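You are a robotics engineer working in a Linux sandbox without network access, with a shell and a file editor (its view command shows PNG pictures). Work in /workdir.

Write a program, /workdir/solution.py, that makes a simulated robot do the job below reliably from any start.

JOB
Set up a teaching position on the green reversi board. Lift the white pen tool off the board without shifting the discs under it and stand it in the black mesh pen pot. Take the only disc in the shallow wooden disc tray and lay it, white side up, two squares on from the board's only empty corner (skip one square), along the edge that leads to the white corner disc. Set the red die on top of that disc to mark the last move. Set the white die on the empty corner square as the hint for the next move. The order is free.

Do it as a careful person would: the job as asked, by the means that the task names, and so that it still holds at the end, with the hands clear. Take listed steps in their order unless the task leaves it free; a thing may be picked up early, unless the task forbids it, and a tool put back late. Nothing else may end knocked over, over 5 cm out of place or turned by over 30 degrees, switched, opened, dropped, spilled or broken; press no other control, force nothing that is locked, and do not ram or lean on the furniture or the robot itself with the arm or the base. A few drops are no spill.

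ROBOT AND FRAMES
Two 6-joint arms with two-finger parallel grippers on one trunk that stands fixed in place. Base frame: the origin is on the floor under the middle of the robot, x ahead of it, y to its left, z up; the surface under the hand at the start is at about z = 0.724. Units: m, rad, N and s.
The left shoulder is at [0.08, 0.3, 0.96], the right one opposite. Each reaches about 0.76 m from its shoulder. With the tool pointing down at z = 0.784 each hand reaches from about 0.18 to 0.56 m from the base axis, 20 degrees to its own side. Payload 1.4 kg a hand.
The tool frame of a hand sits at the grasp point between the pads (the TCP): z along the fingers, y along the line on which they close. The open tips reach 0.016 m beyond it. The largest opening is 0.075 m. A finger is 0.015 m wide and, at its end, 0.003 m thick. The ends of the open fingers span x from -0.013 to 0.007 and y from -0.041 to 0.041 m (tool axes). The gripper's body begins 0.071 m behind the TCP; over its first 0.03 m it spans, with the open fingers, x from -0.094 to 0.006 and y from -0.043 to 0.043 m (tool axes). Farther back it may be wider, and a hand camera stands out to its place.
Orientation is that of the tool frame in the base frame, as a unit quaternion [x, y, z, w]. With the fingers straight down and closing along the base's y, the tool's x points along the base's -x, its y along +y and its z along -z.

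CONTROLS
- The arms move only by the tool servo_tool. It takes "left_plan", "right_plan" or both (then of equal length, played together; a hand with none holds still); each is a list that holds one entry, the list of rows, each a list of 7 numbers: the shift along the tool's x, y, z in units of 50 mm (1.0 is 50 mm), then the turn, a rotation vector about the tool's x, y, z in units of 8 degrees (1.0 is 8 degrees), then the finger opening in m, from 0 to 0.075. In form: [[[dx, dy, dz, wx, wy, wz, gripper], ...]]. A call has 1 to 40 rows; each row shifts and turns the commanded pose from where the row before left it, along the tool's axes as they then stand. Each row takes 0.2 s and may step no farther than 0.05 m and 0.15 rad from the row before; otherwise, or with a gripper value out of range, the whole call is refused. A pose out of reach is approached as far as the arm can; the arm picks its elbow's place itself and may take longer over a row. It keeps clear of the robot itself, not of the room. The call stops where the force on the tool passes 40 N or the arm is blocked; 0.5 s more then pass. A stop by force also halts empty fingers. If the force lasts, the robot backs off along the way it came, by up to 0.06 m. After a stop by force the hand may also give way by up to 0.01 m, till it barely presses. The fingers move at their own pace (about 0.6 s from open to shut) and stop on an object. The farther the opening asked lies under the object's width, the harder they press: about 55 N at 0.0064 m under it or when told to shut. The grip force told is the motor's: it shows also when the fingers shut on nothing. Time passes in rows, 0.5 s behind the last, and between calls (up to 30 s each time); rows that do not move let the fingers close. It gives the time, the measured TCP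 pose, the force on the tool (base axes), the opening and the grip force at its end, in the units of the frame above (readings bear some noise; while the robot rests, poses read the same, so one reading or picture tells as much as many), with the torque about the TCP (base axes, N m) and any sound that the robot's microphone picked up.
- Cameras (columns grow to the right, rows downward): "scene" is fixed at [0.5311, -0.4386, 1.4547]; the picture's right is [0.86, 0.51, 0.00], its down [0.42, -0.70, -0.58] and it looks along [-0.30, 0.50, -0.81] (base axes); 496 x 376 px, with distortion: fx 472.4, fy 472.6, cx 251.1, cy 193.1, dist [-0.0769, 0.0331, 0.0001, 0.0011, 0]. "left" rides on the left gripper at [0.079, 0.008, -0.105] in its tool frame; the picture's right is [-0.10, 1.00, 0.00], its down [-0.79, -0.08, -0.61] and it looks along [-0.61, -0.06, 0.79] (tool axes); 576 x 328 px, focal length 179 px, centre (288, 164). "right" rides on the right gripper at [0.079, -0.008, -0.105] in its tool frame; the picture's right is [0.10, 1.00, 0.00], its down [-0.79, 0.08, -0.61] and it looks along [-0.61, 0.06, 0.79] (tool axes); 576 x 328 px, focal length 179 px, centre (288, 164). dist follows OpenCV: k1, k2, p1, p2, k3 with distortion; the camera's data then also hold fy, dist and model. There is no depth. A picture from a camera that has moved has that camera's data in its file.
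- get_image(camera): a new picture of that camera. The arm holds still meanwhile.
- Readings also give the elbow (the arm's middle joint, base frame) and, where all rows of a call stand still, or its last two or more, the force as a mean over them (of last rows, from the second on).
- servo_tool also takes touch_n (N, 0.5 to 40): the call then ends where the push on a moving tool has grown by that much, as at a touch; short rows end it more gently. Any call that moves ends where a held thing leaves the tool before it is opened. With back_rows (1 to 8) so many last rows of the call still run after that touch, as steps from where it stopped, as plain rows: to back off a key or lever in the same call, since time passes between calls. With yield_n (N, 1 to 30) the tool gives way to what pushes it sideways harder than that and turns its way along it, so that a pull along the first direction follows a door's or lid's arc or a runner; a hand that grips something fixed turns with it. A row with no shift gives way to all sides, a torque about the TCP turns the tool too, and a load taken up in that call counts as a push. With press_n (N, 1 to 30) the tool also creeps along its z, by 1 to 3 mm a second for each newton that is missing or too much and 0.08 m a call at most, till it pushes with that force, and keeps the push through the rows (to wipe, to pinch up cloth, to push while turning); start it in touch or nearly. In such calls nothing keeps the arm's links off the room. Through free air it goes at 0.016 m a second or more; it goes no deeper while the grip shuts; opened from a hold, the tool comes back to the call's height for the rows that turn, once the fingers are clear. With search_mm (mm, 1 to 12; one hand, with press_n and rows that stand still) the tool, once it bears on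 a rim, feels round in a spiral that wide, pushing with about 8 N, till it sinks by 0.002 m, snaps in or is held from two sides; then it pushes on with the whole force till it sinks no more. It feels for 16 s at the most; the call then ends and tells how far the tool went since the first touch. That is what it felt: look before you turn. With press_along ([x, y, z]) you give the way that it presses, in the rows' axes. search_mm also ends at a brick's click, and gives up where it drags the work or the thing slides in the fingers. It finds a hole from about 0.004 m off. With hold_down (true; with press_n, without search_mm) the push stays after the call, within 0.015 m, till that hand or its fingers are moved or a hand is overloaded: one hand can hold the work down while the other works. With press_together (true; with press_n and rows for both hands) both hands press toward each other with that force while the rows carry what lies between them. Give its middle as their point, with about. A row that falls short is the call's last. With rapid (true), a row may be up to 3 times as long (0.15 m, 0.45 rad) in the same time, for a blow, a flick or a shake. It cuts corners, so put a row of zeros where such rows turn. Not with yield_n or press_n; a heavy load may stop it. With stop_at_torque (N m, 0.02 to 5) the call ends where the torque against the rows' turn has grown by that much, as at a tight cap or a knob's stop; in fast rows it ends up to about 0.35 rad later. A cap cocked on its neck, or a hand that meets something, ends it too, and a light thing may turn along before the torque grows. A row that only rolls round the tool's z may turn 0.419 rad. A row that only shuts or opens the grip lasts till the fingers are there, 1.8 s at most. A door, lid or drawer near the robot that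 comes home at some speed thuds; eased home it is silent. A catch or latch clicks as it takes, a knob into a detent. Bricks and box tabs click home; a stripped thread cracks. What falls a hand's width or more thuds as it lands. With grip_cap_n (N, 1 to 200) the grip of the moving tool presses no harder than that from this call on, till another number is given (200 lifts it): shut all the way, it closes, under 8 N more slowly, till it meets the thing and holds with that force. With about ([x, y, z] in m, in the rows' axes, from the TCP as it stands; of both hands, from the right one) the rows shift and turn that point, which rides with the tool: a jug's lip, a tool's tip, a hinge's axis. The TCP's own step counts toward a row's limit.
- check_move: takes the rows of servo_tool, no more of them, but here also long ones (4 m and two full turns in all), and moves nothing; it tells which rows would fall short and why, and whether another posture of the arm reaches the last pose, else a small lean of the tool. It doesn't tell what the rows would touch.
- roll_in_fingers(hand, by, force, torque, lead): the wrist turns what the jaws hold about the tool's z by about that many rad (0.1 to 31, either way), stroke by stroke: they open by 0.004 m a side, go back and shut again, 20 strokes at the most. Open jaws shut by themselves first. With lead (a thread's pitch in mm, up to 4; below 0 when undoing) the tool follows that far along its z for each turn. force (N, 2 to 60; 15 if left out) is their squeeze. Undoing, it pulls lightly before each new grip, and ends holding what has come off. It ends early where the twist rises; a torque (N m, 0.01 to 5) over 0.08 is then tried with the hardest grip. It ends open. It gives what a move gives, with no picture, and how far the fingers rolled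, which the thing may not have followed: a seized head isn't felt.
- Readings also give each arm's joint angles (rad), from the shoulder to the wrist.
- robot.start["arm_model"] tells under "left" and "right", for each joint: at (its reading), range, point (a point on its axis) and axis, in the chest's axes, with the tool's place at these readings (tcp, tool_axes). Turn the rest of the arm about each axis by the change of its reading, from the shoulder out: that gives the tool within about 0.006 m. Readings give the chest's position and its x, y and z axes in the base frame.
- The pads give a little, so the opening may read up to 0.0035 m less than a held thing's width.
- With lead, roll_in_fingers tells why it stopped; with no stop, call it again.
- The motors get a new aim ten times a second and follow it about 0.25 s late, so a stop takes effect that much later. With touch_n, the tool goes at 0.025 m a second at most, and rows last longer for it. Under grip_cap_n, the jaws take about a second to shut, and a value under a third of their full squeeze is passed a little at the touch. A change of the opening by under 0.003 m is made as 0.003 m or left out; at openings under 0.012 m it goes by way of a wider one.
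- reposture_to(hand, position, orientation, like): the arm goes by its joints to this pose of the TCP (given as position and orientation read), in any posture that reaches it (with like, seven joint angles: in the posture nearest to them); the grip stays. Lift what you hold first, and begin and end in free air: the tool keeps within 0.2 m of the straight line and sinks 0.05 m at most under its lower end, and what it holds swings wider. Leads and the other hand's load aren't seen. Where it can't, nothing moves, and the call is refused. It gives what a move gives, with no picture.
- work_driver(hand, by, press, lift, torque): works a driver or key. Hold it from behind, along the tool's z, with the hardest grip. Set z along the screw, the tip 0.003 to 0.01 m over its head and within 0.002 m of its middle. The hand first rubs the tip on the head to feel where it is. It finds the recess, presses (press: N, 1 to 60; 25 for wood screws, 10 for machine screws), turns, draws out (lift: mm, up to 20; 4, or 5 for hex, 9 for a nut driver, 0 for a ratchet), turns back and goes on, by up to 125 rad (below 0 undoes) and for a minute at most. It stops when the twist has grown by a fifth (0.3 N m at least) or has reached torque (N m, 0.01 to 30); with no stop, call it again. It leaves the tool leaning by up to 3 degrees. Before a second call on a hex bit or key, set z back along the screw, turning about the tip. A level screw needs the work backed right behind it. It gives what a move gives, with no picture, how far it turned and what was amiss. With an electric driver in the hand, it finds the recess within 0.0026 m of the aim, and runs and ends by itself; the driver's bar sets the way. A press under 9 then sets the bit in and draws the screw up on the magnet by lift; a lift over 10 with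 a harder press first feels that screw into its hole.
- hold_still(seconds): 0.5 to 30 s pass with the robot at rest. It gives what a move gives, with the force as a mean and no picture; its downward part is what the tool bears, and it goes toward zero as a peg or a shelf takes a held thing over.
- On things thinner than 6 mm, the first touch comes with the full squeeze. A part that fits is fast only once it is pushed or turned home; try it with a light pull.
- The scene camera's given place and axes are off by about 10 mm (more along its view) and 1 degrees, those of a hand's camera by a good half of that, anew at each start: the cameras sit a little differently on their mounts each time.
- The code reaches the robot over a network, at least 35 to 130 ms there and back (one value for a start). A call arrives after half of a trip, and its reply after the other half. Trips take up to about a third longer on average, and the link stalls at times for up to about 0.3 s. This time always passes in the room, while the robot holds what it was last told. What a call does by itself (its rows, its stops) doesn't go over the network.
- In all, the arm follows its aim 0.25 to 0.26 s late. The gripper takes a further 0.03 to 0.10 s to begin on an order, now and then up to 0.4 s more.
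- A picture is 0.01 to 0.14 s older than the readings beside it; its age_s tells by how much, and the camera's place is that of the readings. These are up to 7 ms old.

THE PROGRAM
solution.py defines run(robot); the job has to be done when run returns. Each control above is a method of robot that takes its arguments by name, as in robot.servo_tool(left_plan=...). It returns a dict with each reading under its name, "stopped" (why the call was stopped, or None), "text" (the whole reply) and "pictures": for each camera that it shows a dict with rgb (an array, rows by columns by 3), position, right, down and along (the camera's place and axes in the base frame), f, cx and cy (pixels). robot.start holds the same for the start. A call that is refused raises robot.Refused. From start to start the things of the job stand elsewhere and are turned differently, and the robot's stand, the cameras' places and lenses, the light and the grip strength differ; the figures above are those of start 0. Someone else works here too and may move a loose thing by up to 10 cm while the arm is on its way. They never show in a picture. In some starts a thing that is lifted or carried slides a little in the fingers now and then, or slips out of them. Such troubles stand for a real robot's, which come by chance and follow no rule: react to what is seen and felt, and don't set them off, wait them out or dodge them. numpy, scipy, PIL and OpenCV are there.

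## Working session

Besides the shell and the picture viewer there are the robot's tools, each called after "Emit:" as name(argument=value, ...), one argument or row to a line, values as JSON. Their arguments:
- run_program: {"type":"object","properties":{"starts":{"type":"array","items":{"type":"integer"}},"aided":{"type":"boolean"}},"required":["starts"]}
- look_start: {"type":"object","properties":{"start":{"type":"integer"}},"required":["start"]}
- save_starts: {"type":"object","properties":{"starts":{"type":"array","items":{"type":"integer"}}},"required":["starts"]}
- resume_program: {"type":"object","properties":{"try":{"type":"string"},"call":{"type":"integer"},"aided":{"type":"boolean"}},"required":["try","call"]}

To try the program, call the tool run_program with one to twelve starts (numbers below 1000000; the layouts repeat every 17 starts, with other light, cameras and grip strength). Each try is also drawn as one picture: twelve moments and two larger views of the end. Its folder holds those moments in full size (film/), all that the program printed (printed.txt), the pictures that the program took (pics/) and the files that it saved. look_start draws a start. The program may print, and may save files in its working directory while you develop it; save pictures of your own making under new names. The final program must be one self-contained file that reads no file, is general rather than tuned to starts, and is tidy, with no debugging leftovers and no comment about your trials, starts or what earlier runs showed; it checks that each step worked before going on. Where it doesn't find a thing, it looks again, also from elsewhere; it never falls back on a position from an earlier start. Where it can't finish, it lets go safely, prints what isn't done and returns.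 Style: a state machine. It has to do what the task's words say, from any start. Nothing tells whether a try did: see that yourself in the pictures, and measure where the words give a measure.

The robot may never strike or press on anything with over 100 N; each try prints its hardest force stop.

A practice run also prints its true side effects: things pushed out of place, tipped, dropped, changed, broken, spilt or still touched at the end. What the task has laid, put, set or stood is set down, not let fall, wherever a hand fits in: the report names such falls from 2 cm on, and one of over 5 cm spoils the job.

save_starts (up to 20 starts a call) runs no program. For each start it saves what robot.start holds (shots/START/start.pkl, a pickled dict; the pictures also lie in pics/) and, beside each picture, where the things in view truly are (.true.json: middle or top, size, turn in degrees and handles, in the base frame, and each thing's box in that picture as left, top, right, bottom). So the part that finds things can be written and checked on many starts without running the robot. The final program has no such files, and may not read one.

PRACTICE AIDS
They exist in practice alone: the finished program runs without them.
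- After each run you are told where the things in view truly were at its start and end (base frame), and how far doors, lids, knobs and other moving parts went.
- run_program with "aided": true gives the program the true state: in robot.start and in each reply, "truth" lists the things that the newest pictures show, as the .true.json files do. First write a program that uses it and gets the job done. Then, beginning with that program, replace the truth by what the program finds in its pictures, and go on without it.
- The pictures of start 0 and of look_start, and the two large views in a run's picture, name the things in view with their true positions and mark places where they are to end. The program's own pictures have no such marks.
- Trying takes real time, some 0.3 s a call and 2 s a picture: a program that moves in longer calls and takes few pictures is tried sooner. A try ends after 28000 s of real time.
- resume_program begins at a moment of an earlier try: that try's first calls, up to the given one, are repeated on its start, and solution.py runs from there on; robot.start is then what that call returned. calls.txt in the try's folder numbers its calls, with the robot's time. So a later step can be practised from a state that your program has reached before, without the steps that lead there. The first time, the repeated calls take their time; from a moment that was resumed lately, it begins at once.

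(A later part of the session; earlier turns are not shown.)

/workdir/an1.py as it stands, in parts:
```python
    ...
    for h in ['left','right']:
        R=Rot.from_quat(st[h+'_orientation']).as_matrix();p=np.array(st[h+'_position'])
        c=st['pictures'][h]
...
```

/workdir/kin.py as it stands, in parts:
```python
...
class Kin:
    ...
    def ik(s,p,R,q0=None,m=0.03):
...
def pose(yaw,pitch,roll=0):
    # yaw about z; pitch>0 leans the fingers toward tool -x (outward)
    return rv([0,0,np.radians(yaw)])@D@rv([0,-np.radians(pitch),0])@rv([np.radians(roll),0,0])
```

```bash
cd /workdir; cat > vis.py <<'E'
import numpy as np, cv2
from scipy.spatial.transform import Rotation as Rot
SQUARE=0.042
def rv(v): return Rot.from_rotvec(v).as_matrix()
def frame(R,p):
    T=np.eye(4);T[:3,:3]=R;T[:3,3]=p;return T
def twist(v): return frame(rv(v[3:]),v[:3])
def untwist(T): return np.r_[T[:3,3],Rot.from_matrix(T[:3,:3]).as_rotvec()]
def inv(T): return frame(T[:3,:3].T,-T[:3,:3].T@T[:3,3])
def apply(T,P): return np.asarray(P)@T[:3,:3].T+T[:3,3]
def sample(img,uv):
    uv=np.asarray(uv,np.float32); f=uv.reshape(-1,2); n=len(f); w=1024
    g=np.zeros((-(-n//w)*w,2),np.float32); g[:n]=np.nan_to_num(f,nan=-9); g=g.reshape(-1,w,2)
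    o=cv2.remap(img,g,None,cv2.INTER_LINEAR,borderMode=cv2.BORDER_CONSTANT,borderValue=0)
    return o.reshape((-1,)+img.shape[2:])[:n].reshape(uv.shape[:-1]+img.shape[2:])
class View:
    def __init__(s,pic):
        s.rgb=pic['rgb'].astype(np.float32); s.h,s.w=s.rgb.shape[:2]
        s.f=np.array([pic['f'],pic.get('fy',pic['f'])]); s.c=np.array([pic['cx'],pic['cy']])-0.5
        s.dist=np.array(pic.get('dist',np.zeros(5)),float)
        s.given=frame(Rot.from_matrix(np.array([pic['right'],pic['down'],pic['along']]).T).as_matrix(),pic['position'])
        s.pose=s.given.copy()
        r,g,b=np.moveaxis(cv2.GaussianBlur(s.rgb,(0,0),0.6),2,0)
        s.green=np.clip(((np.minimum(g,b*1.4)-r)/(r+g+b+40)-0.04)/0.06,0,1)*np.clip((1.35*g-b)/15,0,1)
        s.green=s.green.astype(np.float32)
    def pixel(s,C):
        z=np.maximum(C[...,2],1e-3); x=C[...,0]/z; y=C[...,1]/z
        if s.dist.any():
            k1,k2,p1,p2,k3=s.dist; r=np.minimum(x*x+y*y,2); d=1+r*(k1+r*(k2+r*k3))
            x,y=x*d+2*p1*x*y+p2*(r+2*x*x),y*d+p1*(r+2*y*y)+2*p2*x*y
        return np.clip(np.stack([x,y],-1)*s.f+s.c,-5000,5000)
    def project(s,P,pose=None):
        T=s.pose if pose is None else pose
        return s.pixel((np.asarray(P)-T[:3,3])@T[:3,:3])
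    def rays(s,uv):
        uv=np.asarray(uv,float); n=((uv-s.c)/s.f).reshape(-1,1,2)
        if s.dist.any(): n=cv2.undistortPoints(n,np.eye(3),s.dist)
        n=n.reshape(uv.shape); return np.concatenate([n,np.ones(n.shape[:-1]+(1,))],-1)
    def ground(s,uv,z):
        d=s.rays(uv)@s.pose[:3,:3].T; o=s.pose[:3,3]
        return o+d*((z-o[2])/np.minimum(d[...,2],-1e-3))[...,None]
def board_pattern(empty=None):
    g=(np.arange(-22,23))*SQUARE/4
    x,y=[a.ravel() for a in np.meshgrid(g,g,indexing='ij')]
    i,j=np.floor(x/SQUARE+4).astype(int),np.floor(y/SQUARE+4).astype(int)
    off=np.hypot(x-(i-3.5)*SQUARE,y-(j-3.5)*SQUARE); out=np.maximum(abs(x),abs(y))/SQUARE
    w=np.where(off>0.022,1.0,0.0)
    if empty is not None:
        e=empty[np.clip(i,0,7),np.clip(j,0,7)]
        w=np.where(off<0.013,e,np.where(e>0,1,w))
    w=np.where(out>4.1,-1.5,np.where(out>3.9,0,w))
    k=w!=0
    return np.c_[x,y,0*x][k],w[k]
def coarse(v,cam,sp,sr,pivot,empty=None,seed=0,n=250,its=10):
    """cam: camera pose in the board frame."""
    P,w=board_pattern(empty); C=apply(inv(cam),P)-pivot
    rng=np.random.default_rng(seed); sig=np.r_[sp,sr]; mean=np.zeros(6); cov=np.diag(sig**2)
    for it in range(its):
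        img=cv2.GaussianBlur(v.green,(0,0),max(0.8,3-0.4*it))
        X=rng.multivariate_normal(mean,cov,n); X[0]=mean
        Q=C.astype(np.float32)@Rot.from_rotvec(X[:,3:]).as_matrix().astype(np.float32)+(pivot-X[:,None,:3]).astype(np.float32)
        sc=sample(img,v.pixel(Q))@w-1.0*((X/sig)**2).sum(1)
        e=X[np.argsort(-sc)[:n//10]]; d=e-mean
        cov=0.75*d.T@d/len(e)+0.25*cov*0.5; mean=e.mean(0)
    R=rv(mean[3:]); return cam@inv(frame(R.T,pivot-mean[:3]-R.T@pivot)),sc.max()
def line_model():
    t=((np.arange(8)[:,None]-4+np.array([.12,.27,.42,.58,.73,.88])).ravel())*SQUARE
    a,b=[m.ravel() for m in np.meshgrid(np.arange(-4,5)*SQUARE,t)]
    P=np.r_[np.c_[a,b,0*a],np.c_[b,a,0*a]]; n=len(a)
    return P,np.repeat([[0,1,0],[1,0,0]],n,0).astype(float),np.repeat([[1,0,0],[0,1,0]],n,0).astype(float)
def refine(v,cam,reaches=(5,3,2,1.5)):
    P,A,N=line_model(); G=np.log(cv2.GaussianBlur(v.rgb[...,1]+v.rgb[...,2],(0,0),0.5)+20)
    start=cam; prior=np.diag(1/np.r_[[.02]*3,[.08]*3]**2)
    for reach in reaches:
        uv=v.project(P,cam); t=v.project(P+A*0.002,cam)-uv; n=t[:,::-1]*[1,-1]; n/=np.linalg.norm(n,axis=1)[:,None]+1e-9
        mm=np.abs(((v.project(P+N*0.001,cam)-uv)*n).sum(1))
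        k=(uv>3).all(1)&(uv<[v.w-4,v.h-4]).all(1)&(mm>0.3)&(apply(inv(cam),P)[:,2]>0.03)
        p,uv,t,n,mm=P[k],uv[k],t[k],n[k],mm[k]
        if len(p)<20: return None
        o=np.arange(-reach-.5,reach+.51,.5); w=np.clip(2.0*mm,1.6,4)[:,None,None]
        at=uv[:,None]+o[:,None]*n[:,None]
        def strip(img,q): return sum(sample(img,q+s*t[:,None]) for s in (-1,0,1))/3
        l,r=at-w*n[:,None],at+w*n[:,None]
        gl,gr,gc=strip(G,l),strip(G,r),strip(G,at)
        ridge=(gl+gr)/2-gc; ok=(np.minimum(strip(v.green,l),strip(v.green,r))>0.8)&(np.minimum(gl,gr)-gc>0.5*ridge)
        sc=np.where(ok,ridge,0)[:,1:-1]; b=sc.argmax(1)+1; ii=np.arange(len(p))
        a0,a1,a2=ridge[ii,b-1],ridge[ii,b],ridge[ii,b+1]
        good=(sc.max(1)>0.05)&(a1>=a0)&(a1>=a2)
        d=o[b]+0.25*(a0-a2)/np.minimum(a0-2*a1+a2,-1e-6)
        p,n,seen=p[good],n[good],(uv+d[:,None]*n)[good]
        if len(p)<20: return None
        for it in range(4):
            res=lambda T:((v.project(p,T)-seen)*n).sum(1)
            r0=res(cam); J=np.array([(res(cam@twist(e))-r0)/1e-5 for e in np.eye(6)*1e-5]).T
            wt=1/(1+(r0/max(0.3,reach*0.6**it/3))**2)/0.3**2
            H=J.T@(J*wt[:,None]); cam=cam@twist(-np.linalg.solve(H+prior,J.T@(wt*r0)+prior@untwist(inv(start)@cam)))
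    r0=res(cam); inl=abs(r0)<0.6
    return dict(cam=cam,H=H,n=int(inl.sum()),frac=inl.mean(),rms=np.sqrt((r0[inl]**2).mean()),seen=seen,inl=inl)
def occupancy(v,cam):
    g=(np.arange(8)-3.5)*SQUARE; x,y=np.meshgrid(g,g,indexing='ij'); P=np.stack([x,y,0*x+.003],-1)
    c=np.mean([sample(v.green,v.project(P+[a,b,0],cam)) for a in (-.006,0,.006) for b in (-.006,0,.006)],0)
    r=np.mean([sample(v.green,v.project(P+[a,b,-.003],cam)) for a in (-.018,.018) for b in (-.018,.018)],0)
    return np.where(c>0.7,1.0,np.where((c<0.3)&(r>0.4),-1.0,0.0))
E
cat > an3.py <<'E'
from vis import *
import pickle,json,time
np.set_printoptions(precision=1,suppress=True,linewidth=200)
def truth_board(s):
    for t in json.load(open(f'shots/{s}/pics/000_scene.true.json'))['things']:
        if t['name']=='board square a eight': return frame(np.eye(3),np.array(t['top'])+[3.5*SQUARE,-3.5*SQUARE,0])
if __name__=='__main__':
  for s in range(17):
    st=pickle.load(open(f'shots/{s}/start.pkl','rb')); B=truth_board(s); empty=None
    for c in ['scene','left','right']:
        t0=time.time()
        v=View(st['pictures'][c]); cam=inv(B)@v.given
        if c=='scene': cam,sc=coarse(v,cam,[.01,.01,.02],[.02]*3,np.array([0,0,.8]))
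        else: cam,sc=coarse(v,cam,[.01,.01,.015],[.06]*3,np.array([0,0,.1]),empty)
        f=refine(v,cam)
        if f is None: print(s,c,None); continue
        if c=='scene': empty=occupancy(v,f['cam'])
        e=untwist(inv(v.given)@B@f['cam']); ec=untwist(inv(cam)@f['cam'])
        sd=np.sqrt(np.diag(np.linalg.inv(f['H'])))
        print(s,c,'n',f['n'],'%.2f %.2f'%(f['frac'],f['rms']),e[:3]*1e3,np.degrees(e[3:]),'coarse',ec[:3]*1e3,np.degrees(ec[3:]),'sd',sd[:3]*1e3,'%.2fs'%(time.time()-t0))
E
python3 an3.py
```

```text
0 scene n 386 1.00 0.08 [-5.5 -5.7 -0.4] [-0.1 -0.3 -0.2] coarse [-3.5 -7.  -9.5] [-0.2  0.2 -0.2] sd [1.1 1.  0.3] 0.17s
0 left n 133 0.99 0.16 [-1.6 -2.2 -9.1] [-2.7  1.8 -1.9] coarse [ 6.5  5.8 -5.1] [-0.3 -0.1  0.6] sd [0.8 0.6 0.7] 0.13s
0 right n 194 1.00 0.15 [ 11.8 -14.    9. ] [-4.3  2.5  0.7] coarse [ 3.1  3.3 -7.1] [-0.2 -0.1  0.5] sd [0.4 0.7 0.4] 0.13s
1 scene n 329 1.00 0.18 [ -1.7  27.7 -20.1] [ 0.7  0.6 -0.2] coarse [-1.7  6.1 -3.6] [0.3 0.2 0.4] sd [1.4 1.5 0.8] 0.14s
1 left n 131 1.00 0.17 [-8.3  1.5 -5.4] [-1.1  1.5 -2.5] coarse [-0.1 -0.1 -2.2] [-0.3  0.   0.1] sd [0.5 0.7 0.9] 0.13s
1 right n 166 1.00 0.16 [ 2.   0.4 -0.4] [-2.3  1.4  1.2] coarse [ 4.2  8.1 -6. ] [ 1.  -0.3  0. ] sd [0.5 0.7 0.4] 0.13s
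2 scene n 296 1.00 0.10 [ -3.9   1.4 -14.3] [ 0.3  0.5 -0.7] coarse [ -5.5  -3.2 -15.9] [0.1 0.4 0. ] sd [2.3 2.1 0.6] 0.15s
2 left n 214 1.00 0.16 [-0.5  2.4  1.5] [ 2.4  0.4 -1.7] coarse [ 8.2 12.  -3.6] [ 0.5 -0.4  0.9] sd [0.4 0.4 0.4] 0.13s
2 right n 218 1.00 0.16 [-0.1 -0.2 -5.7] [ 1.3 -0.   1.8] coarse [ -2.6   6.1 -10.8] [0.2 0.9 0.7] sd [0.4 0.5 0.3] 0.13s
3 scene n 318 1.00 0.09 [-3.7 -6.2  3.7] [0.1 0.3 0.7] coarse [-7.  -4.6 -7.1] [-0.   0.5 -0.2] sd [0.9 0.9 0.3] 0.15s
3 left n 32 1.00 0.12 [  1.  -13.7   5.9] [-3.6 -1.1 -1.2] coarse [ 4.4 -1.6 -0.3] [-0.3 -0.4 -0.1] sd [4.4 3.2 2.6] 0.13s
3 right n 65 1.00 0.19 [-4.5  9.5 15.3] [ 4.8 -3.2 -0.9] coarse [-4.2 -0.9 -9.1] [-0.2  0.7 -0.3] sd [1.8 2.9 1.3] 0.13s
4 scene n 238 1.00 0.10 [-7.  -5.   4.6] [-0.2  0.3  0.4] coarse [  1.    2.9 -11.2] [0.1 0.1 0.5] sd [1.7 1.8 0.8] 0.15s
4 left n 81 1.00 0.16 [ 0.8 -0.8 20.9] [0.3 0.4 2.5] coarse [ 3.9 -1.2  7.4] [-0.3 -0.8 -0.1] sd [1.3 1.8 3.8] 0.13s
4 right n 83 1.00 0.13 [ 1.7 -2.2 -3.8] [-1.8 -0.1 -0.1] coarse [-3.7 -2.4 -0.7] [-0.5  0.4  0.3] sd [0.5 0.9 1.9] 0.13s
5 scene n 248 1.00 0.10 [-2.4  6.  -2.8] [ 0.1 -0.5  0.6] coarse [10.8 -7.8  0.3] [-0.3 -0.8 -0. ] sd [1.  1.3 0.5] 0.15s
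5 left n 66 1.00 0.16 [  4.7   8.2 -14.2] [ 2.6  1.4 -1.2] coarse [ 3.2 -0.7 -3.4] [-0.4 -0.1  0.1] sd [0.9 1.7 2.3] 0.14s
5 right n 191 1.00 0.15 [ 0.5  5.4 -5.4] [ 1.7 -2.6  0.7] coarse [-5.7  2.4 -6. ] [-0.   0.9  0.3] sd [0.6 0.7 0.3] 0.13s
6 scene n 191 1.00 0.06 [ 3.4 -1.8 -7.8] [ 0.3 -0.5  0.3] coarse [-1.6  4.2 -6.4] [0.2 0.2 0.4] sd [1.7 1.7 0.8] 0.15s
6 left n 139 0.99 0.18 [-1.3 -7.1 11.1] [-4.   1.1  0.2] coarse [ 5.4  5.8 -1.7] [-0.1 -0.4  0.5] sd [0.5 0.9 0.7] 0.13s
6 right n 220 1.00 0.13 [-2.1 -7.3  1.3] [-1.8  3.5 -2.8] coarse [ -2.2   4.2 -10. ] [-0.1  0.7  0.7] sd [0.3 0.4 0.3] 0.13s
7 scene n 257 1.00 0.09 [-5.4  4.3  9.2] [-1.1 -0.4  1. ] coarse [ 5.4  2.5 -3.8] [-0.1 -0.2  0.8] sd [1.5 1.8 0.9] 0.14s
7 left n 53 1.00 0.16 [-4.7 -7.8 -6.4] [-1.9 -0.3 -0.3] coarse [ 4.2 -2.  -2.1] [-0.6 -0.2 -0. ] sd [1.  1.8 2. ] 0.12s
7 right n 271 1.00 0.16 [-1.9 -0.2 -1.8] [-0.6 -1.2  4.5] coarse [-6.3  6.3 -9.8] [0.3 1.3 0.7] sd [0.4 0.5 0.2] 0.12s
8 scene n 325 1.00 0.10 [3.3 5.1 9.9] [-0.1 -0.7  0. ] coarse [ 6.5  1.  -0.8] [ 0.  -0.3  0.6] sd [0.9 0.9 0.5] 0.15s
8 left n 84 1.00 0.15 [-1.3 -7.2  7.5] [-2.2 -0.1  1.2] coarse [ 4.2 -0.6 -0.1] [-0.2 -0.4 -0.2] sd [1.  1.5 2.1] 0.12s
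8 right n 53 0.96 0.18 [ 6.8 -6.1  2.9] [-2.3  2.   2.6] coarse [-0.2 -1.4 -9.2] [-0.4  0.4 -0.3] sd [1.5 2.4 1.3] 0.13s
9 scene n 233 1.00 0.08 [-0.6  5.5 -5.8] [ 0.7 -0.2 -0. ] coarse [-2.7  3.8 -5.6] [0.3 0.3 0.3] sd [1.1 1.  0.6] 0.15s
9 left n 96 0.99 0.17 [-5.  -2.4 -6.9] [-0.7  2.4  0.3] coarse [ 4.3  2.9 -6.5] [-0.3  0.1  0.4] sd [0.6 1.1 1.2] 0.13s
9 right n 423 1.00 0.16 [ 0.7 15.8 10.5] [ 3.6 -1.6  2.1] coarse [-3.6  7.3 -5.7] [0.5 0.6 0.8] sd [0.3 0.3 0.1] 0.15s
10 scene n 155 1.00 0.11 [-6.6  4.9  3.1] [ 0.2  0.2 -1.3] coarse [ -1.7   3.2 -11.9] [0.2 0.3 0.3] sd [3.2 3.5 1. ] 0.14s
10 left n 93 0.99 0.18 [-0.2  0.5 -5.4] [ 0.8  0.8 -0.2] coarse [ 3.8  1.5 -1.1] [-0.3 -0.2  0.3] sd [0.8 1.2 1.8] 0.13s
10 right n 126 1.00 0.16 [ 4.3  6.9 -7.2] [ 1.6 -0.6 -0.1] coarse [-9.   0.3 -3.6] [0.1 0.9 0.6] sd [1.2 1.3 1.5] 0.12s
11 scene n 287 1.00 0.09 [ 0.2 10.2 -8.9] [ 0.3 -0.5 -0.9] coarse [ 1.7  5.  -5.8] [0.3 0.  0.4] sd [1.1 1.1 0.6] 0.15s
11 left n 132 0.99 0.19 [2.9 0.1 1.3] [ 0.6  0.9 -2.1] coarse [ 4.4  2.4 -2.8] [-0.3 -0.2  0.2] sd [0.6 1.1 1.2] 0.12s
11 right n 180 1.00 0.15 [ 1.9 -2.5  9.6] [-2.4 -0.6  0.5] coarse [-0.6  6.7 -8.5] [0.2 0.4 0.8] sd [0.4 0.5 0.3] 0.13s
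12 scene n 138 1.00 0.09 [-0.8 -0.4  4.8] [ 0.5 -0.2  0.1] coarse [ -0.7   0.9 -12.8] [0.  0.3 0.5] sd [3.4 3.3 1. ] 0.15s
12 left n 61 1.00 0.14 [-5.6 -9.4 -2.8] [-5.   0.8  1.1] coarse [ 0.8 -2.1 -3.9] [-0.3  0.  -0.2] sd [1.7 2.3 3.9] 0.12s
12 right n 178 1.00 0.14 [ 0.3  2.4 -5.7] [ 0.2 -1.5 -0.8] coarse [-3.6  1.1 -5.7] [-0.2  0.6  0.2] sd [0.6 0.8 0.3] 0.12s
13 scene n 242 1.00 0.09 [  4.9  26.2 -18.1] [0.9 0.5 1.1] coarse [ 2.4 12.1 -3.1] [0.7 0.  0.4] sd [2.1 2.7 0.9] 0.15s
13 left n 107 0.98 0.15 [ 5.5 25.4 22.6] [-1.1 -0.9  0.5] coarse [15.4  4.4 15.2] [-0.8 -2.2  1. ] sd [0.6 1.  1.4] 0.13s
13 right n 68 0.99 0.15 [-5.5 -0.3  2.8] [-0.7  1.   0.9] coarse [-8.5  0.3 -4.9] [-0.   0.7  0.3] sd [0.7 1.1 1.8] 0.12s
14 scene n 250 1.00 0.08 [ -4.1   8.2 -13.5] [-0.2  0.3 -0.5] coarse [ -1.4 -11.8  -6.8] [-0.5  0.2 -0.4] sd [0.9 0.9 0.3] 0.15s
14 left n 53 0.96 0.17 [-10.3 -15.6   8.6] [-4.1  2.4 -3.8] coarse [ 1.  -4.2 -0.6] [-0.7 -0.1 -0.3] sd [1.3 1.5 1.9] 0.13s
14 right n 201 1.00 0.17 [ 1.7  6.  -4.9] [ 1.4 -2.4 -1.1] coarse [-4.1  7.7 -9.7] [0.5 0.8 0.6] sd [0.6 0.9 0.4] 0.10s
15 scene n 282 1.00 0.08 [-0.8 -2.3  1.7] [-0.3 -0.3  0.1] coarse [ -4.2  -9.1 -10.3] [-0.3  0.2 -0.2] sd [1.1 0.8 0.4] 0.15s
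15 left n 104 0.99 0.16 [ 1.7 -3.6  3.8] [1.7 0.3 1.9] coarse [ 4.1 -2.  -3.2] [-0.5 -0.1  0. ] sd [0.8 1.4 1.8] 0.12s
15 right n 161 1.00 0.14 [ -1.1  -6.5 -16. ] [-4.4  0.5 -2.3] coarse [-3.2 -6.   0.4] [-0.8  0.5  0.8] sd [0.4 0.6 0.6] 0.12s
16 scene n 260 0.99 0.14 [ 11.5  31.9 -33.5] [ 1.1 -0.3 -0.2] coarse [ 2.   3.1 -1.2] [ 0.1 -0.   0.3] sd [1.5 2.1 0.8] 0.15s
16 left n 65 1.00 0.17 [-5.9 -0.1  1.6] [ 0.6 -1.   2.1] coarse [ 1.7 -4.4  4.4] [-0.5 -0.6 -0.3] sd [0.8 1.5 2.2] 0.12s
16 right n 54 1.00 0.14 [5.1 6.6 9.2] [0.7 1.2 0.7] coarse [-3.6  0.1 -9.4] [0.2 0.2 0.5] sd [1.5 2.1 1.8] 0.12s
```

```bash
cd /workdir; cat > exp_base.py <<'E'
import pickle, time
class Mover:
    def __init__(s,robot):
        s.robot=robot; s.r=robot.start; s.log=[]
        s.K={h:Kin(robot.start,h) for h in ('left','right')}
        s.cmd={h:s.meas(h) for h in s.K}; s.grip={h:0.075 for h in s.K}
    def meas(s,h): return frame(Rot.from_quat(s.r[h+'_orientation']).as_matrix(),s.r[h+'_position'])
    def q(s,h): return np.array(s.r[h+'_joint angles'])[[0,1,3,4,5,6]]
    def go(s,h,*Ts,step=0.03,turn=0.12,grip=None,**kw):
        if grip is not None: s.grip[h]=grip
        rows=[];A=s.cmd[h]
        for T in Ts:
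            w=Rot.from_matrix(A[:3,:3].T@T[:3,:3]).as_rotvec(); d=T[:3,3]-A[:3,3]
            n=max(1,int(np.ceil(max(np.linalg.norm(d)/step,np.linalg.norm(w)/turn))))
            for i in range(n):
                R=A[:3,:3]@rv(w*i/n); rows.append([float(x) for x in np.r_[R.T@d/n/.05,w/n/np.radians(8),s.grip[h]]])
            A=T
        s.cmd[h]=A
        for i in range(0,len(rows),40):
            s.r=s.robot.servo_tool(**{h+'_plan':[rows[i:i+40]]},**kw)
            s.log.append(dict(kind='move',h=h,cmd=A,r={k:v for k,v in s.r.items() if k not in('truth','pictures')}))
            if s.r['stopped']: print('STOP',s.r['stopped']); break
        return s.r
    def pic(s,c,tag=''):
        p=s.robot.get_image(camera=c)['pictures'][c]
        s.log.append(dict(kind='pic',c=c,pic=p,tag=tag,r={k:v for k,v in s.r.items() if k not in('truth','pictures')}))
        return p
    def save(s): pickle.dump(s.log,open('log.pkl','wb'))
def truth(r,name): return [t for t in r['truth'] if t['name']==name]
E
cat > exp2.py <<'E'
def run(robot):
    m=Mover(robot); a8=np.array(truth(robot.start,'board square a eight')[0]['top'])
    rng=np.random.default_rng(1)
    park={'left':frame(pose(0,0),[.28,.38,.98]),'right':frame(pose(0,0),[.28,-.45,.98])}
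    for h in park: m.go(h,park[h])
    m.pic('scene')
    for h in ('left','right'):
        n=0
        while n<(22 if h=='left' else 14):
            y=rng.uniform(-.05,.2) if h=='left' else rng.uniform(-.25,0)
            p=np.array([a8[0]+rng.uniform(0,.13),a8[1]+y,rng.uniform(.80,.92) if y<.05 else rng.uniform(.88,.94)])
            az=np.degrees(np.arctan2(p[1]-m.K[h].pt[0][1],p[0]-.06))
            R=pose(az+(rng.uniform(-45,35) if h=='left' else rng.uniform(-45,80)),rng.uniform(-15,32))
            if m.K[h].ik(p,R,m=0.08)[1]>1e-3: continue
            up=m.cmd[h].copy(); up[2,3]=max(up[2,3],p[2]); up2=frame(R,[p[0],p[1],up[2,3]])
            if m.K[h].ik(up2[:3,3],R,m=0.05)[1]>1e-3 or m.K[h].ik(up[:3,3],up[:3,:3],m=0.05)[1]>1e-3: continue
            m.go(h,up,up2,frame(R,p),grip=float(rng.choice([.075,.05,.03]))); m.pic(h); n+=1
            if n%5==0: m.pic('scene')
        up=m.cmd[h].copy(); up[2,3]=.95
        m.go(h,up,park[h])
    m.save()
E
cat kin.py vis.py exp_base.py exp2.py > solution.py
```

```text
(no output)
```

Emit:
run_program(
  starts=[0,13,7,14],
  aided=true,
)

```text
start 0: the program ran to its end; ended at 111 s after 83 calls; force stops 0; side effects: none; picture: runs/003_start0/film.png
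truly, at the start (base frame, m): pen tool middle [0.369, -0.161, 0.76], turned -90.0 degrees; pen pot top [0.43, 0.34, 0.728], turned -90.0 degrees; reversi disc middle [0.34, 0.2, 0.733], turned -90.0 degrees; board square a six top [0.407, 0.007, 0.748], turned -90.0 degrees; dice middle [0.487, 0.119, 0.732], turned -64.0 degrees; dice middle [0.426, 0.247, 0.732], turned -36.0 degrees; board square a eight top [0.323, 0.007, 0.748], turned -90.0 degrees; pencil middle [0.447, 0.34, 0.801], turned -90.0 degrees; pen pot middle [0.43, 0.34, 0.773], turned -90.0 degrees; reversi disc middle [0.322, -0.079, 0.751], turned 78.0 degrees; hand gel cap middle [0.558, 0.22, 0.805], turned -70.0 degrees; reversi disc middle [0.365, -0.033, 0.751], turned 179.0 degrees; reversi disc middle [0.363, -0.076, 0.751], turned -70.0 degrees; reversi disc middle [0.321, -0.118, 0.751], turned -171.0 degrees; disc tray middle [0.34, 0.2, 0.733], turned -90.0 degrees; reversi disc middle [0.364, -0.12, 0.751], turned 41.0 degrees
truly, at the end (base frame, m): pen tool middle [0.369, -0.161, 0.76], turned -90.0 degrees; reversi disc middle [0.34, 0.2, 0.733], turned -90.0 degrees; board square a six top [0.407, 0.007, 0.748], turned -90.0 degrees; dice middle [0.487, 0.119, 0.732], turned -64.0 degrees; dice middle [0.426, 0.247, 0.732], turned -36.0 degrees; board square a eight top [0.323, 0.007, 0.748], turned -90.0 degrees; pencil middle [0.447, 0.34, 0.801], turned -90.0 degrees; pen pot middle [0.43, 0.34, 0.773], turned -90.0 degrees; reversi disc middle [0.325, -0.289, 0.751], turned 88.0 degrees; reversi disc middle [0.366, -0.289, 0.751], turned -77.0 degrees; disc tray middle [0.34, 0.2, 0.733], turned -90.0 degrees; reversi disc middle [0.41, -0.287, 0.751], turned -114.0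 degrees; reversi disc middle [0.324, -0.244, 0.751], turned 51.0 degrees; reversi disc middle [0.365, -0.247, 0.751], turned 14.0 degrees; reversi disc middle [0.45, -0.288, 0.751], turned -151.0 degrees; reversi disc middle [0.407, -0.245, 0.751], turned -97.0 degrees

start 13: the program ran to its end; ended at 109 s after 83 calls; force stops 0; side effects: none; picture: runs/003_start13/film.png
truly, at the start (base frame, m): pen tool middle [0.469, -0.261, 0.76], turned -90.0 degrees; pen pot top [0.53, 0.24, 0.728], turned -90.0 degrees; reversi disc middle [0.44, 0.1, 0.733], turned -90.0 degrees; board square a six top [0.507, -0.093, 0.748], turned -90.0 degrees; dice middle [0.572, 0.087, 0.732], turned 50.0 degrees; dice middle [0.522, 0.156, 0.732], turned -110.0 degrees; board square a eight top [0.423, -0.093, 0.748], turned -90.0 degrees; disc tray middle [0.44, 0.1, 0.733], turned -90.0 degrees; reversi disc middle [0.425, -0.389, 0.751], turned 88.0 degrees; pencil middle [0.547, 0.24, 0.801], turned -90.0 degrees; reversi disc middle [0.466, -0.39, 0.751], turned -77.0 degrees; pen pot middle [0.53, 0.24, 0.773], turned -90.0 degrees; reversi disc middle [0.423, -0.344, 0.751], turned 51.0 degrees; reversi disc middle [0.465, -0.347, 0.751], turned 14.0 degrees; reversi disc middle [0.51, -0.387, 0.751], turned -114.0 degrees; reversi disc middle [0.421, -0.303, 0.751], turned -23.0 degrees
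truly, at the end (base frame, m): pen tool middle [0.469, -0.261, 0.76], turned -90.0 degrees; pen pot top [0.53, 0.24, 0.728], turned -90.0 degrees; reversi disc middle [0.44, 0.1, 0.733], turned -90.0 degrees; board square a six top [0.507, -0.093, 0.748], turned -90.0 degrees; dice middle [0.572, 0.087, 0.732], turned 50.0 degrees; dice middle [0.522, 0.156, 0.732], turned -110.0 degrees; board square a eight top [0.423, -0.093, 0.748], turned -90.0 degrees; reversi disc middle [0.425, -0.389, 0.751], turned 88.0 degrees; reversi disc middle [0.423, -0.344, 0.751], turned 51.0 degrees; reversi disc middle [0.466, -0.39, 0.751], turned -77.0 degrees; reversi disc middle [0.421, -0.303, 0.751], turned -23.0 degrees; reversi disc middle [0.465, -0.347, 0.751], turned 14.0 degrees; reversi disc middle [0.51, -0.387, 0.751], turned -114.0 degrees; reversi disc middle [0.424, -0.26, 0.751], turned -60.0 degrees; reversi disc middle [0.467, -0.301, 0.751], turned -134.0 degrees; reversi disc middle [0.507, -0.345, 0.751], turned -97.0 degrees

start 7: the program ran to its end; ended at 110 s after 83 calls; force stops 0; side effects: none; picture: runs/003_start7/film.png
truly, at the start (base frame, m): pen tool middle [0.419, -0.261, 0.76], turned -90.0 degrees; pen pot top [0.48, 0.24, 0.728], turned -90.0 degrees; reversi disc middle [0.39, 0.1, 0.733], turned -90.0 degrees; board square a six top [0.457, -0.093, 0.748], turned -90.0 degrees; dice middle [0.384, -0.006, 0.732], turned -67.0 degrees; dice middle [0.477, -0.018, 0.732], turned -12.0 degrees; board square a eight top [0.373, -0.093, 0.748], turned -90.0 degrees; reversi disc middle [0.372, -0.179, 0.751], turned 78.0 degrees; reversi disc middle [0.415, -0.133, 0.751], turned 179.0 degrees; reversi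 disc middle [0.413, -0.177, 0.751], turned -70.0 degrees; reversi disc middle [0.371, -0.218, 0.751], turned -171.0 degrees; reversi disc middle [0.414, -0.22, 0.751], turned 41.0 degrees; reversi disc middle [0.457, -0.176, 0.751], turned 142.0 degrees; reversi disc middle [0.374, -0.26, 0.751], turned -60.0 degrees; reversi disc middle [0.461, -0.218, 0.751], turned -144.0 degrees; reversi disc middle [0.415, -0.259, 0.751], turned 115.0 degrees
truly, at the end (base frame, m): pen tool middle [0.419, -0.261, 0.76], turned -90.0 degrees; pen pot top [0.48, 0.24, 0.728], turned -90.0 degrees; reversi disc middle [0.39, 0.1, 0.733], turned -90.0 degrees; board square a six top [0.457, -0.093, 0.748], turned -90.0 degrees; dice middle [0.384, -0.006, 0.732], turned -67.0 degrees; dice middle [0.477, -0.018, 0.732], turned -12.0 degrees; board square a eight top [0.373, -0.093, 0.748], turned -90.0 degrees; reversi disc middle [0.415, -0.347, 0.751], turned 14.0 degrees; reversi disc middle [0.417, -0.301, 0.751], turned -134.0 degrees; reversi disc middle [0.457, -0.345, 0.751], turned -97.0 degrees; reversi disc middle [0.373, -0.344, 0.751], turned 51.0 degrees; reversi disc middle [0.416, -0.39, 0.751], turned -77.0 degrees; reversi disc middle [0.456, -0.303, 0.751], turned 152.0 degrees; reversi disc middle [0.371, -0.303, 0.751], turned -23.0 degrees; reversi disc middle [0.46, -0.387, 0.751], turned -114.0 degrees; reversi disc middle [0.375, -0.389, 0.751], turned 88.0 degrees

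start 14: the program ran to its end; ended at 113 s after 83 calls; force stops 0; side effects: none; picture: runs/003_start14/film.png
truly, at the start (base frame, m): pen tool middle [0.419, -0.211, 0.76], turned -90.0 degrees; pen pot top [0.48, 0.29, 0.728], turned -90.0 degrees; reversi disc middle [0.39, 0.15, 0.733], turned -90.0 degrees; board square a six top [0.457, -0.043, 0.748], turned -90.0 degrees; dice middle [0.5, 0.21, 0.732], turned 30.0 degrees; dice middle [0.552, 0.176, 0.732], turned -7.0 degrees; board square a eight top [0.373, -0.043, 0.748], turned -90.0 degrees; reversi disc middle [0.372, -0.129, 0.751], turned 78.0 degrees; reversi disc middle [0.371, -0.168, 0.751], turned -171.0 degrees; reversi disc middle [0.415, -0.083, 0.751], turned 179.0 degrees; reversi disc middle [0.413, -0.126, 0.751], turned -70.0 degrees; disc tray middle [0.39, 0.15, 0.733], turned -90.0 degrees; pencil middle [0.497, 0.29, 0.801], turned -90.0 degrees; reversi disc middle [0.414, -0.17, 0.751], turned 41.0 degrees; reversi disc middle [0.374, -0.21, 0.751], turned -60.0 degrees; pen pot middle [0.48, 0.29, 0.773], turned -90.0 degrees
truly, at the end (base frame, m): pen tool middle [0.419, -0.211, 0.76], turned -90.0 degrees; pen pot top [0.48, 0.29, 0.728], turned -90.0 degrees; reversi disc middle [0.39, 0.15, 0.733], turned -90.0 degrees; board square a six top [0.457, -0.043, 0.748], turned -90.0 degrees; dice middle [0.5, 0.21, 0.732], turned 30.0 degrees; dice middle [0.552, 0.176, 0.732], turned -7.0 degrees; board square a eight top [0.373, -0.043, 0.748], turned -90.0 degrees; reversi disc middle [0.375, -0.339, 0.751], turned 88.0 degrees; reversi disc middle [0.416, -0.339, 0.751], turned -77.0 degrees; reversi disc middle [0.374, -0.294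, 0.751], turned 51.0 degrees; pencil middle [0.497, 0.29, 0.801], turned -90.0 degrees; reversi disc middle [0.415, -0.297, 0.751], turned 14.0 degrees; reversi disc middle [0.46, -0.337, 0.751], turned -114.0 degrees; pen pot middle [0.48, 0.29, 0.773], turned -90.0 degrees; reversi disc middle [0.371, -0.253, 0.751], turned -23.0 degrees; reversi disc middle [0.457, -0.295, 0.751], turned -97.0 degrees
truly, parts that move: tablet power key slides from 0 (shut) to 1 (open) mm: -0 at the start, -0 to -0 on the way, -0 at the end; tablet volume plus key slides from 0 (shut) to 1 (open) mm: -0 at the start, -0 to -0 on the way, -0 at the end
```

```bash
cd /workdir; python3 - <<'E'
import re
s=open('vis.py').read()
a=s.index('def board_pattern'); b=s.index('def line_model')
new='''def board_map(empty=None):
    g=(np.arange(256)-127.5)*0.002; y,x=np.meshgrid(g,g,indexing='ij')
    i,j=[np.clip(np.floor(a/SQUARE+4).astype(int),0,7) for a in (x,y)]
    off=np.hypot(x-(i-3.5)*SQUARE,y-(j-3.5)*SQUARE)
    e=0*off if empty is None else empty[i,j]
    p=np.where(off<0.018,0.47+0.45*e,0.9)
    return np.where(np.maximum(abs(x),abs(y))>4*SQUARE+0.002,0,p).astype(np.float32)
class Fit:
    def __init__(s,v,cam,empty):
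        s.map=board_map(empty)
        uv=np.stack(np.meshgrid(np.arange(2,v.w,4),np.arange(2,v.h,4)),-1).reshape(-1,2)
        d=v.rays(uv); w=d@cam[:3,:3].T; hit=cam[:3,3]+w*(cam[2,3]/np.maximum(-w[:,2],1e-3))[:,None]
        k=np.flatnonzero(np.abs(hit[:,:2]).max(1)<0.27); k=k[::1+len(k)//3000]
        s.d=d[k].astype(np.float32); s.g=v.green[uv[k,1],uv[k,0]]
    def score(s,cams,blur):
        cams=np.asarray(cams,np.float32); w=s.d@cams[:,:3,:3].transpose(0,2,1)
        hit=cams[:,None,:2,3]+w[...,:2]*(cams[:,None,2,3]/np.maximum(-w[...,2],1e-3))[...,None]
        p=sample(cv2.GaussianBlur(s.map,(0,0),blur),np.clip(hit/0.002+127.5,-9,300))
        return np.log(p+0.03)@s.g+np.log(1-0.7*p)@(1-s.g)
def coarse(v,cam,sp,sr,pivot,empty=None,seed=0,n=200,its=10):
    """cam: camera pose in the board frame."""
    F=Fit(v,cam,empty)
    rng=np.random.default_rng(seed); sig=np.r_[sp,sr]; mean=np.zeros(6); cov=np.diag(sig**2)
    def cams(X):
        T=np.tile(np.eye(4),(len(X),1,1)); T[:,:3,:3]=Rot.from_rotvec(X[:,3:]).as_matrix()
        T[:,:3,3]=X[:,:3]+pivot-T[:,:3,:3]@pivot; return cam@T
    for it in range(its):
        X=rng.multivariate_normal(mean,cov,n); X[0]=mean
        sc=F.score(cams(X),max(1,6-it))-2.0*((X/sig)**2).sum(1)
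        e=X[np.argsort(-sc)[:n//8]]; d=e-mean
        cov=0.8*d.T@d/len(e)+0.15*cov; mean=e.mean(0)
    return cams(mean[None])[0],F
def locate(v,cam,sp,sr,pivot,empty=None):
    c,F=coarse(v,cam,sp,sr,pivot,empty); f=refine(v,c)
    if f is None: return None
    shifts=[frame(np.eye(3),[i*SQUARE,j*SQUARE,0])@f['cam'] for i in (0,-1,1) for j in (0,-1,1)]
    b=np.argmax(F.score(shifts,1)); f['shift']=b
    if b:
        f=refine(v,shifts[b])
        if f: f['shift']=b
    return f
'''
open('vis.py','w').write(s[:a]+new+s[b:])
E
cat > an4.py <<'E'
from an3 import *
from kin import Kin
import glob,sys
def loadrun(d):
    s=int(d.split('start')[1]); B=truth_board(s%17); st=pickle.load(open(f'shots/{s%17}/start.pkl','rb'))
    log=pickle.load(open(d+'/log.pkl','rb')); empty=None; out=[]; cmd=None; prevq={}
    for e in log:
        if e['kind']=='move': cmd=e['cmd']; continue
        v=View(e['pic']); c=e['c']; cam=inv(B)@v.given
        if c=='scene':
            f=locate(v,cam,[.01,.01,.02],[.02]*3,np.array([0,0,.8]))
            if empty is None: empty=occupancy(v,f['cam'])
        else: f=locate(v,cam,[.01,.01,.015],[.06]*3,np.array([0,0,.1]),empty)
        if f is None: print(c,'none'); continue
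        f.update(c=c,given=v.given,true=B@f['cam'],r=e['r'],cmd=cmd,pic=e['pic']); out.append(f)
    return st,out
if __name__=='__main__':
    D={}
    for d in sorted(glob.glob('runs/003_*')):
        st,out=loadrun(d); D[d]=(st,out); print(d)
        if d.endswith('13'):
          for f in out:
            e=untwist(inv(f['given'])@f['true'])
            print(f['c'],f['n'],f['shift'],'%.2f %.2f'%(f['frac'],f['rms']),e[:3]*1e3,np.degrees(e[3:]),'sd',np.sqrt(np.diag(np.linalg.inv(f['H'])))[:3]*1e3)
    pickle.dump(D,open('cal.pkl','wb'))
E
python3 an4.py
```

```text
runs/003_start0
runs/003_start13
scene 244 0 1.00 0.09 [-9.0847 -5.3415  5.3898] [0.9411 0.4965 1.1104] sd [2.0435 2.7228 0.8533]
left 127 0 1.00 0.13 [ 2.0158 -6.1241 -4.3071] [-0.8151 -0.8978  0.6213] sd [0.4066 0.5268 0.4013]
left 69 0 1.00 0.11 [-1.5992 -4.5355 -2.3196] [-0.6026 -0.406   1.4254] sd [2.9231 3.7254 1.1795]
left 139 0 1.00 0.08 [ 0.66   -5.9725 -3.5376] [-0.4685 -0.5467  1.2561] sd [0.8227 0.7276 0.3389]
left 141 0 1.00 0.09 [ 1.12   -6.1605 -3.8354] [-0.1586 -0.4603  1.3648] sd [0.6631 0.6815 0.3659]
left 187 0 1.00 0.11 [ 0.3955 -6.5358 -4.4013] [-0.7012 -0.9709  1.0029] sd [0.2562 0.3548 0.2033]
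scene 244 0 1.00 0.09 [-9.0492 -5.3633  5.4284] [0.9388 0.4946 1.1127] sd [2.0423 2.7222 0.8533]
left 126 0 0.99 0.11 [-0.1102 -4.8415 -3.8734] [-0.5638 -0.6195  1.1899] sd [1.1033 1.8337 0.4663]
left 81 0 1.00 0.12 [ 1.5464 -6.899  -3.2002] [-0.7677 -0.79    0.972 ] sd [2.149  1.8381 1.1443]
left 215 0 1.00 0.12 [ 1.793  -7.4329 -3.164 ] [-0.6743 -0.7827  0.8494] sd [0.2063 0.3274 0.2023]
left 257 0 1.00 0.09 [ 2.0913 -6.5838 -3.2815] [ 0.0006 -0.4503  1.4007] sd [0.2104 0.2361 0.1124]
left 47 0 1.00 0.08 [-0.6175 -6.1889 -1.2144] [-0.6269 -0.6009  1.1882] sd [4.7453 3.619  1.9272]
scene 244 0 1.00 0.09 [-8.9852 -5.2848  5.4203] [0.9434 0.4912 1.1154] sd [2.0398 2.6962 0.8529]
left 147 0 1.00 0.13 [ 0.5569 -6.3468 -3.9822] [-0.8252 -1.1361  0.7978] sd [0.4168 0.3983 0.3254]
left 78 0 1.00 0.10 [ 0.4783 -6.5358 -2.0661] [-0.7222 -0.3169  0.9224] sd [1.7146 1.659  1.1396]
left 167 0 1.00 0.13 [ 0.6214 -4.6241 -4.0862] [-0.2784 -0.5232  1.3632] sd [0.4361 0.7987 0.2904]
left 116 0 1.00 0.14 [ 1.0728 -5.9757 -6.3984] [-0.7604 -1.063   0.7034] sd [0.8575 0.8181 0.5697]
left 199 0 1.00 0.15 [ 0.4345 -5.473  -3.8916] [-0.6029 -0.7946  1.0774] sd [0.4769 0.6636 0.2699]
scene 245 0 1.00 0.09 [-9.0228 -5.4107  5.4523] [0.9355 0.4932 1.1132] sd [2.0444 2.7115 0.8546]
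left 140 0 0.99 0.12 [-0.0598 -5.8671 -3.3266] [-0.6209 -0.6213  1.0657] sd [0.8204 0.8873 0.4892]
left 108 0 1.00 0.11 [ 1.0226 -4.5289 -4.5169] [-0.3051 -0.3676  1.1942] sd [1.2861 1.8396 0.5129]
left 108 0 1.00 0.12 [ 2.7828 -6.6293 -4.3733] [-0.5166 -1.0218  1.1127] sd [0.4515 0.3637 0.2658]
left 227 0 1.00 0.12 [ 0.1548 -7.2303 -4.3185] [-0.5605 -1.091   1.0902] sd [0.23   0.3369 0.2087]
left 68 0 1.00 0.12 [ 0.1126 -3.6892 -4.0699] [-0.2334 -0.5399  1.3515] sd [2.0685 4.1576 1.2085]
scene 242 0 1.00 0.09 [-8.9716 -5.2749  5.4204] [0.944  0.4904 1.1149] sd [2.0462 2.7216 0.8555]
left 191 0 1.00 0.09 [ 1.5671 -7.3642 -2.8713] [-0.3052 -0.7051  1.2864] sd [0.234  0.2696 0.1204]
left 185 0 1.00 0.12 [ 0.7022 -6.1904 -3.6951] [-0.5345 -0.7201  1.1373] sd [0.4652 0.5821 0.228 ]
right 247 0 1.00 0.10 [-6.2126  0.461  -2.3792] [-0.048   0.2474  0.484 ] sd [0.1102 0.1331 0.0582]
right 300 0 1.00 0.12 [-4.3659 -1.8367 -1.9181] [-0.2647 -0.286   0.2623] sd [0.325  0.3609 0.164 ]
right 343 0 1.00 0.11 [-4.0459  0.3698 -0.553 ] [-0.4467  0.0527  0.1221] sd [0.1554 0.2016 0.1122]
right 163 0 1.00 0.10 [-4.3442 -0.2992 -3.2318] [ 0.1086 -0.2084  0.0541] sd [0.2582 0.318  0.2071]
right 306 0 1.00 0.10 [-4.1377  0.5531 -1.0274] [-0.0609  0.308   0.1054] sd [0.1396 0.2077 0.1043]
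scene 237 0 1.00 0.09 [-8.9286 -5.3412  5.4643] [0.9393 0.4872 1.1152] sd [2.0749 2.7421 0.8697]
right 202 0 1.00 0.09 [-6.4407 -0.4796 -1.6385] [0.2917 0.1766 0.2591] sd [0.2618 0.4009 0.2155]
right 249 0 1.00 0.12 [-4.2497  0.6005 -1.6853] [-0.1731 -0.1291 -0.1852] sd [0.2381 0.2573 0.1594]
right 190 0 0.99 0.10 [-6.9243  0.2212 -2.0662] [0.4236 0.285  0.1503] sd [0.1205 0.1675 0.1085]
right 247 0 1.00 0.10 [-5.74   -2.2223  0.8822] [-0.0758 -0.2377  0.57  ] sd [0.1428 0.2201 0.1807]
right 220 0 1.00 0.12 [-3.9474  0.9123 -1.6801] [0.3523 0.714  0.5304] sd [0.1476 0.1598 0.1133]
scene 203 0 1.00 0.09 [-8.3727 -4.6545  5.4259] [0.9796 0.4552 1.1369] sd [2.6216 3.0683 0.8788]
right 311 0 1.00 0.12 [-6.2936  1.3253 -0.9643] [0.1627 0.3932 0.6459] sd [0.1967 0.1752 0.0827]
right 308 0 1.00 0.11 [-4.2708  0.5118 -1.1892] [0.0861 0.4707 0.523 ] sd [0.2524 0.2412 0.1314]
right 226 0 1.00 0.10 [-6.0387  1.5263 -1.569 ] [0.6121 0.5067 0.7482] sd [0.2247 0.2433 0.1619]
right 283 0 0.99 0.10 [-5.7056  2.1964 -0.8943] [0.6444 0.2673 0.5199] sd [0.1964 0.2067 0.0955]
runs/003_start14
runs/003_start7
```

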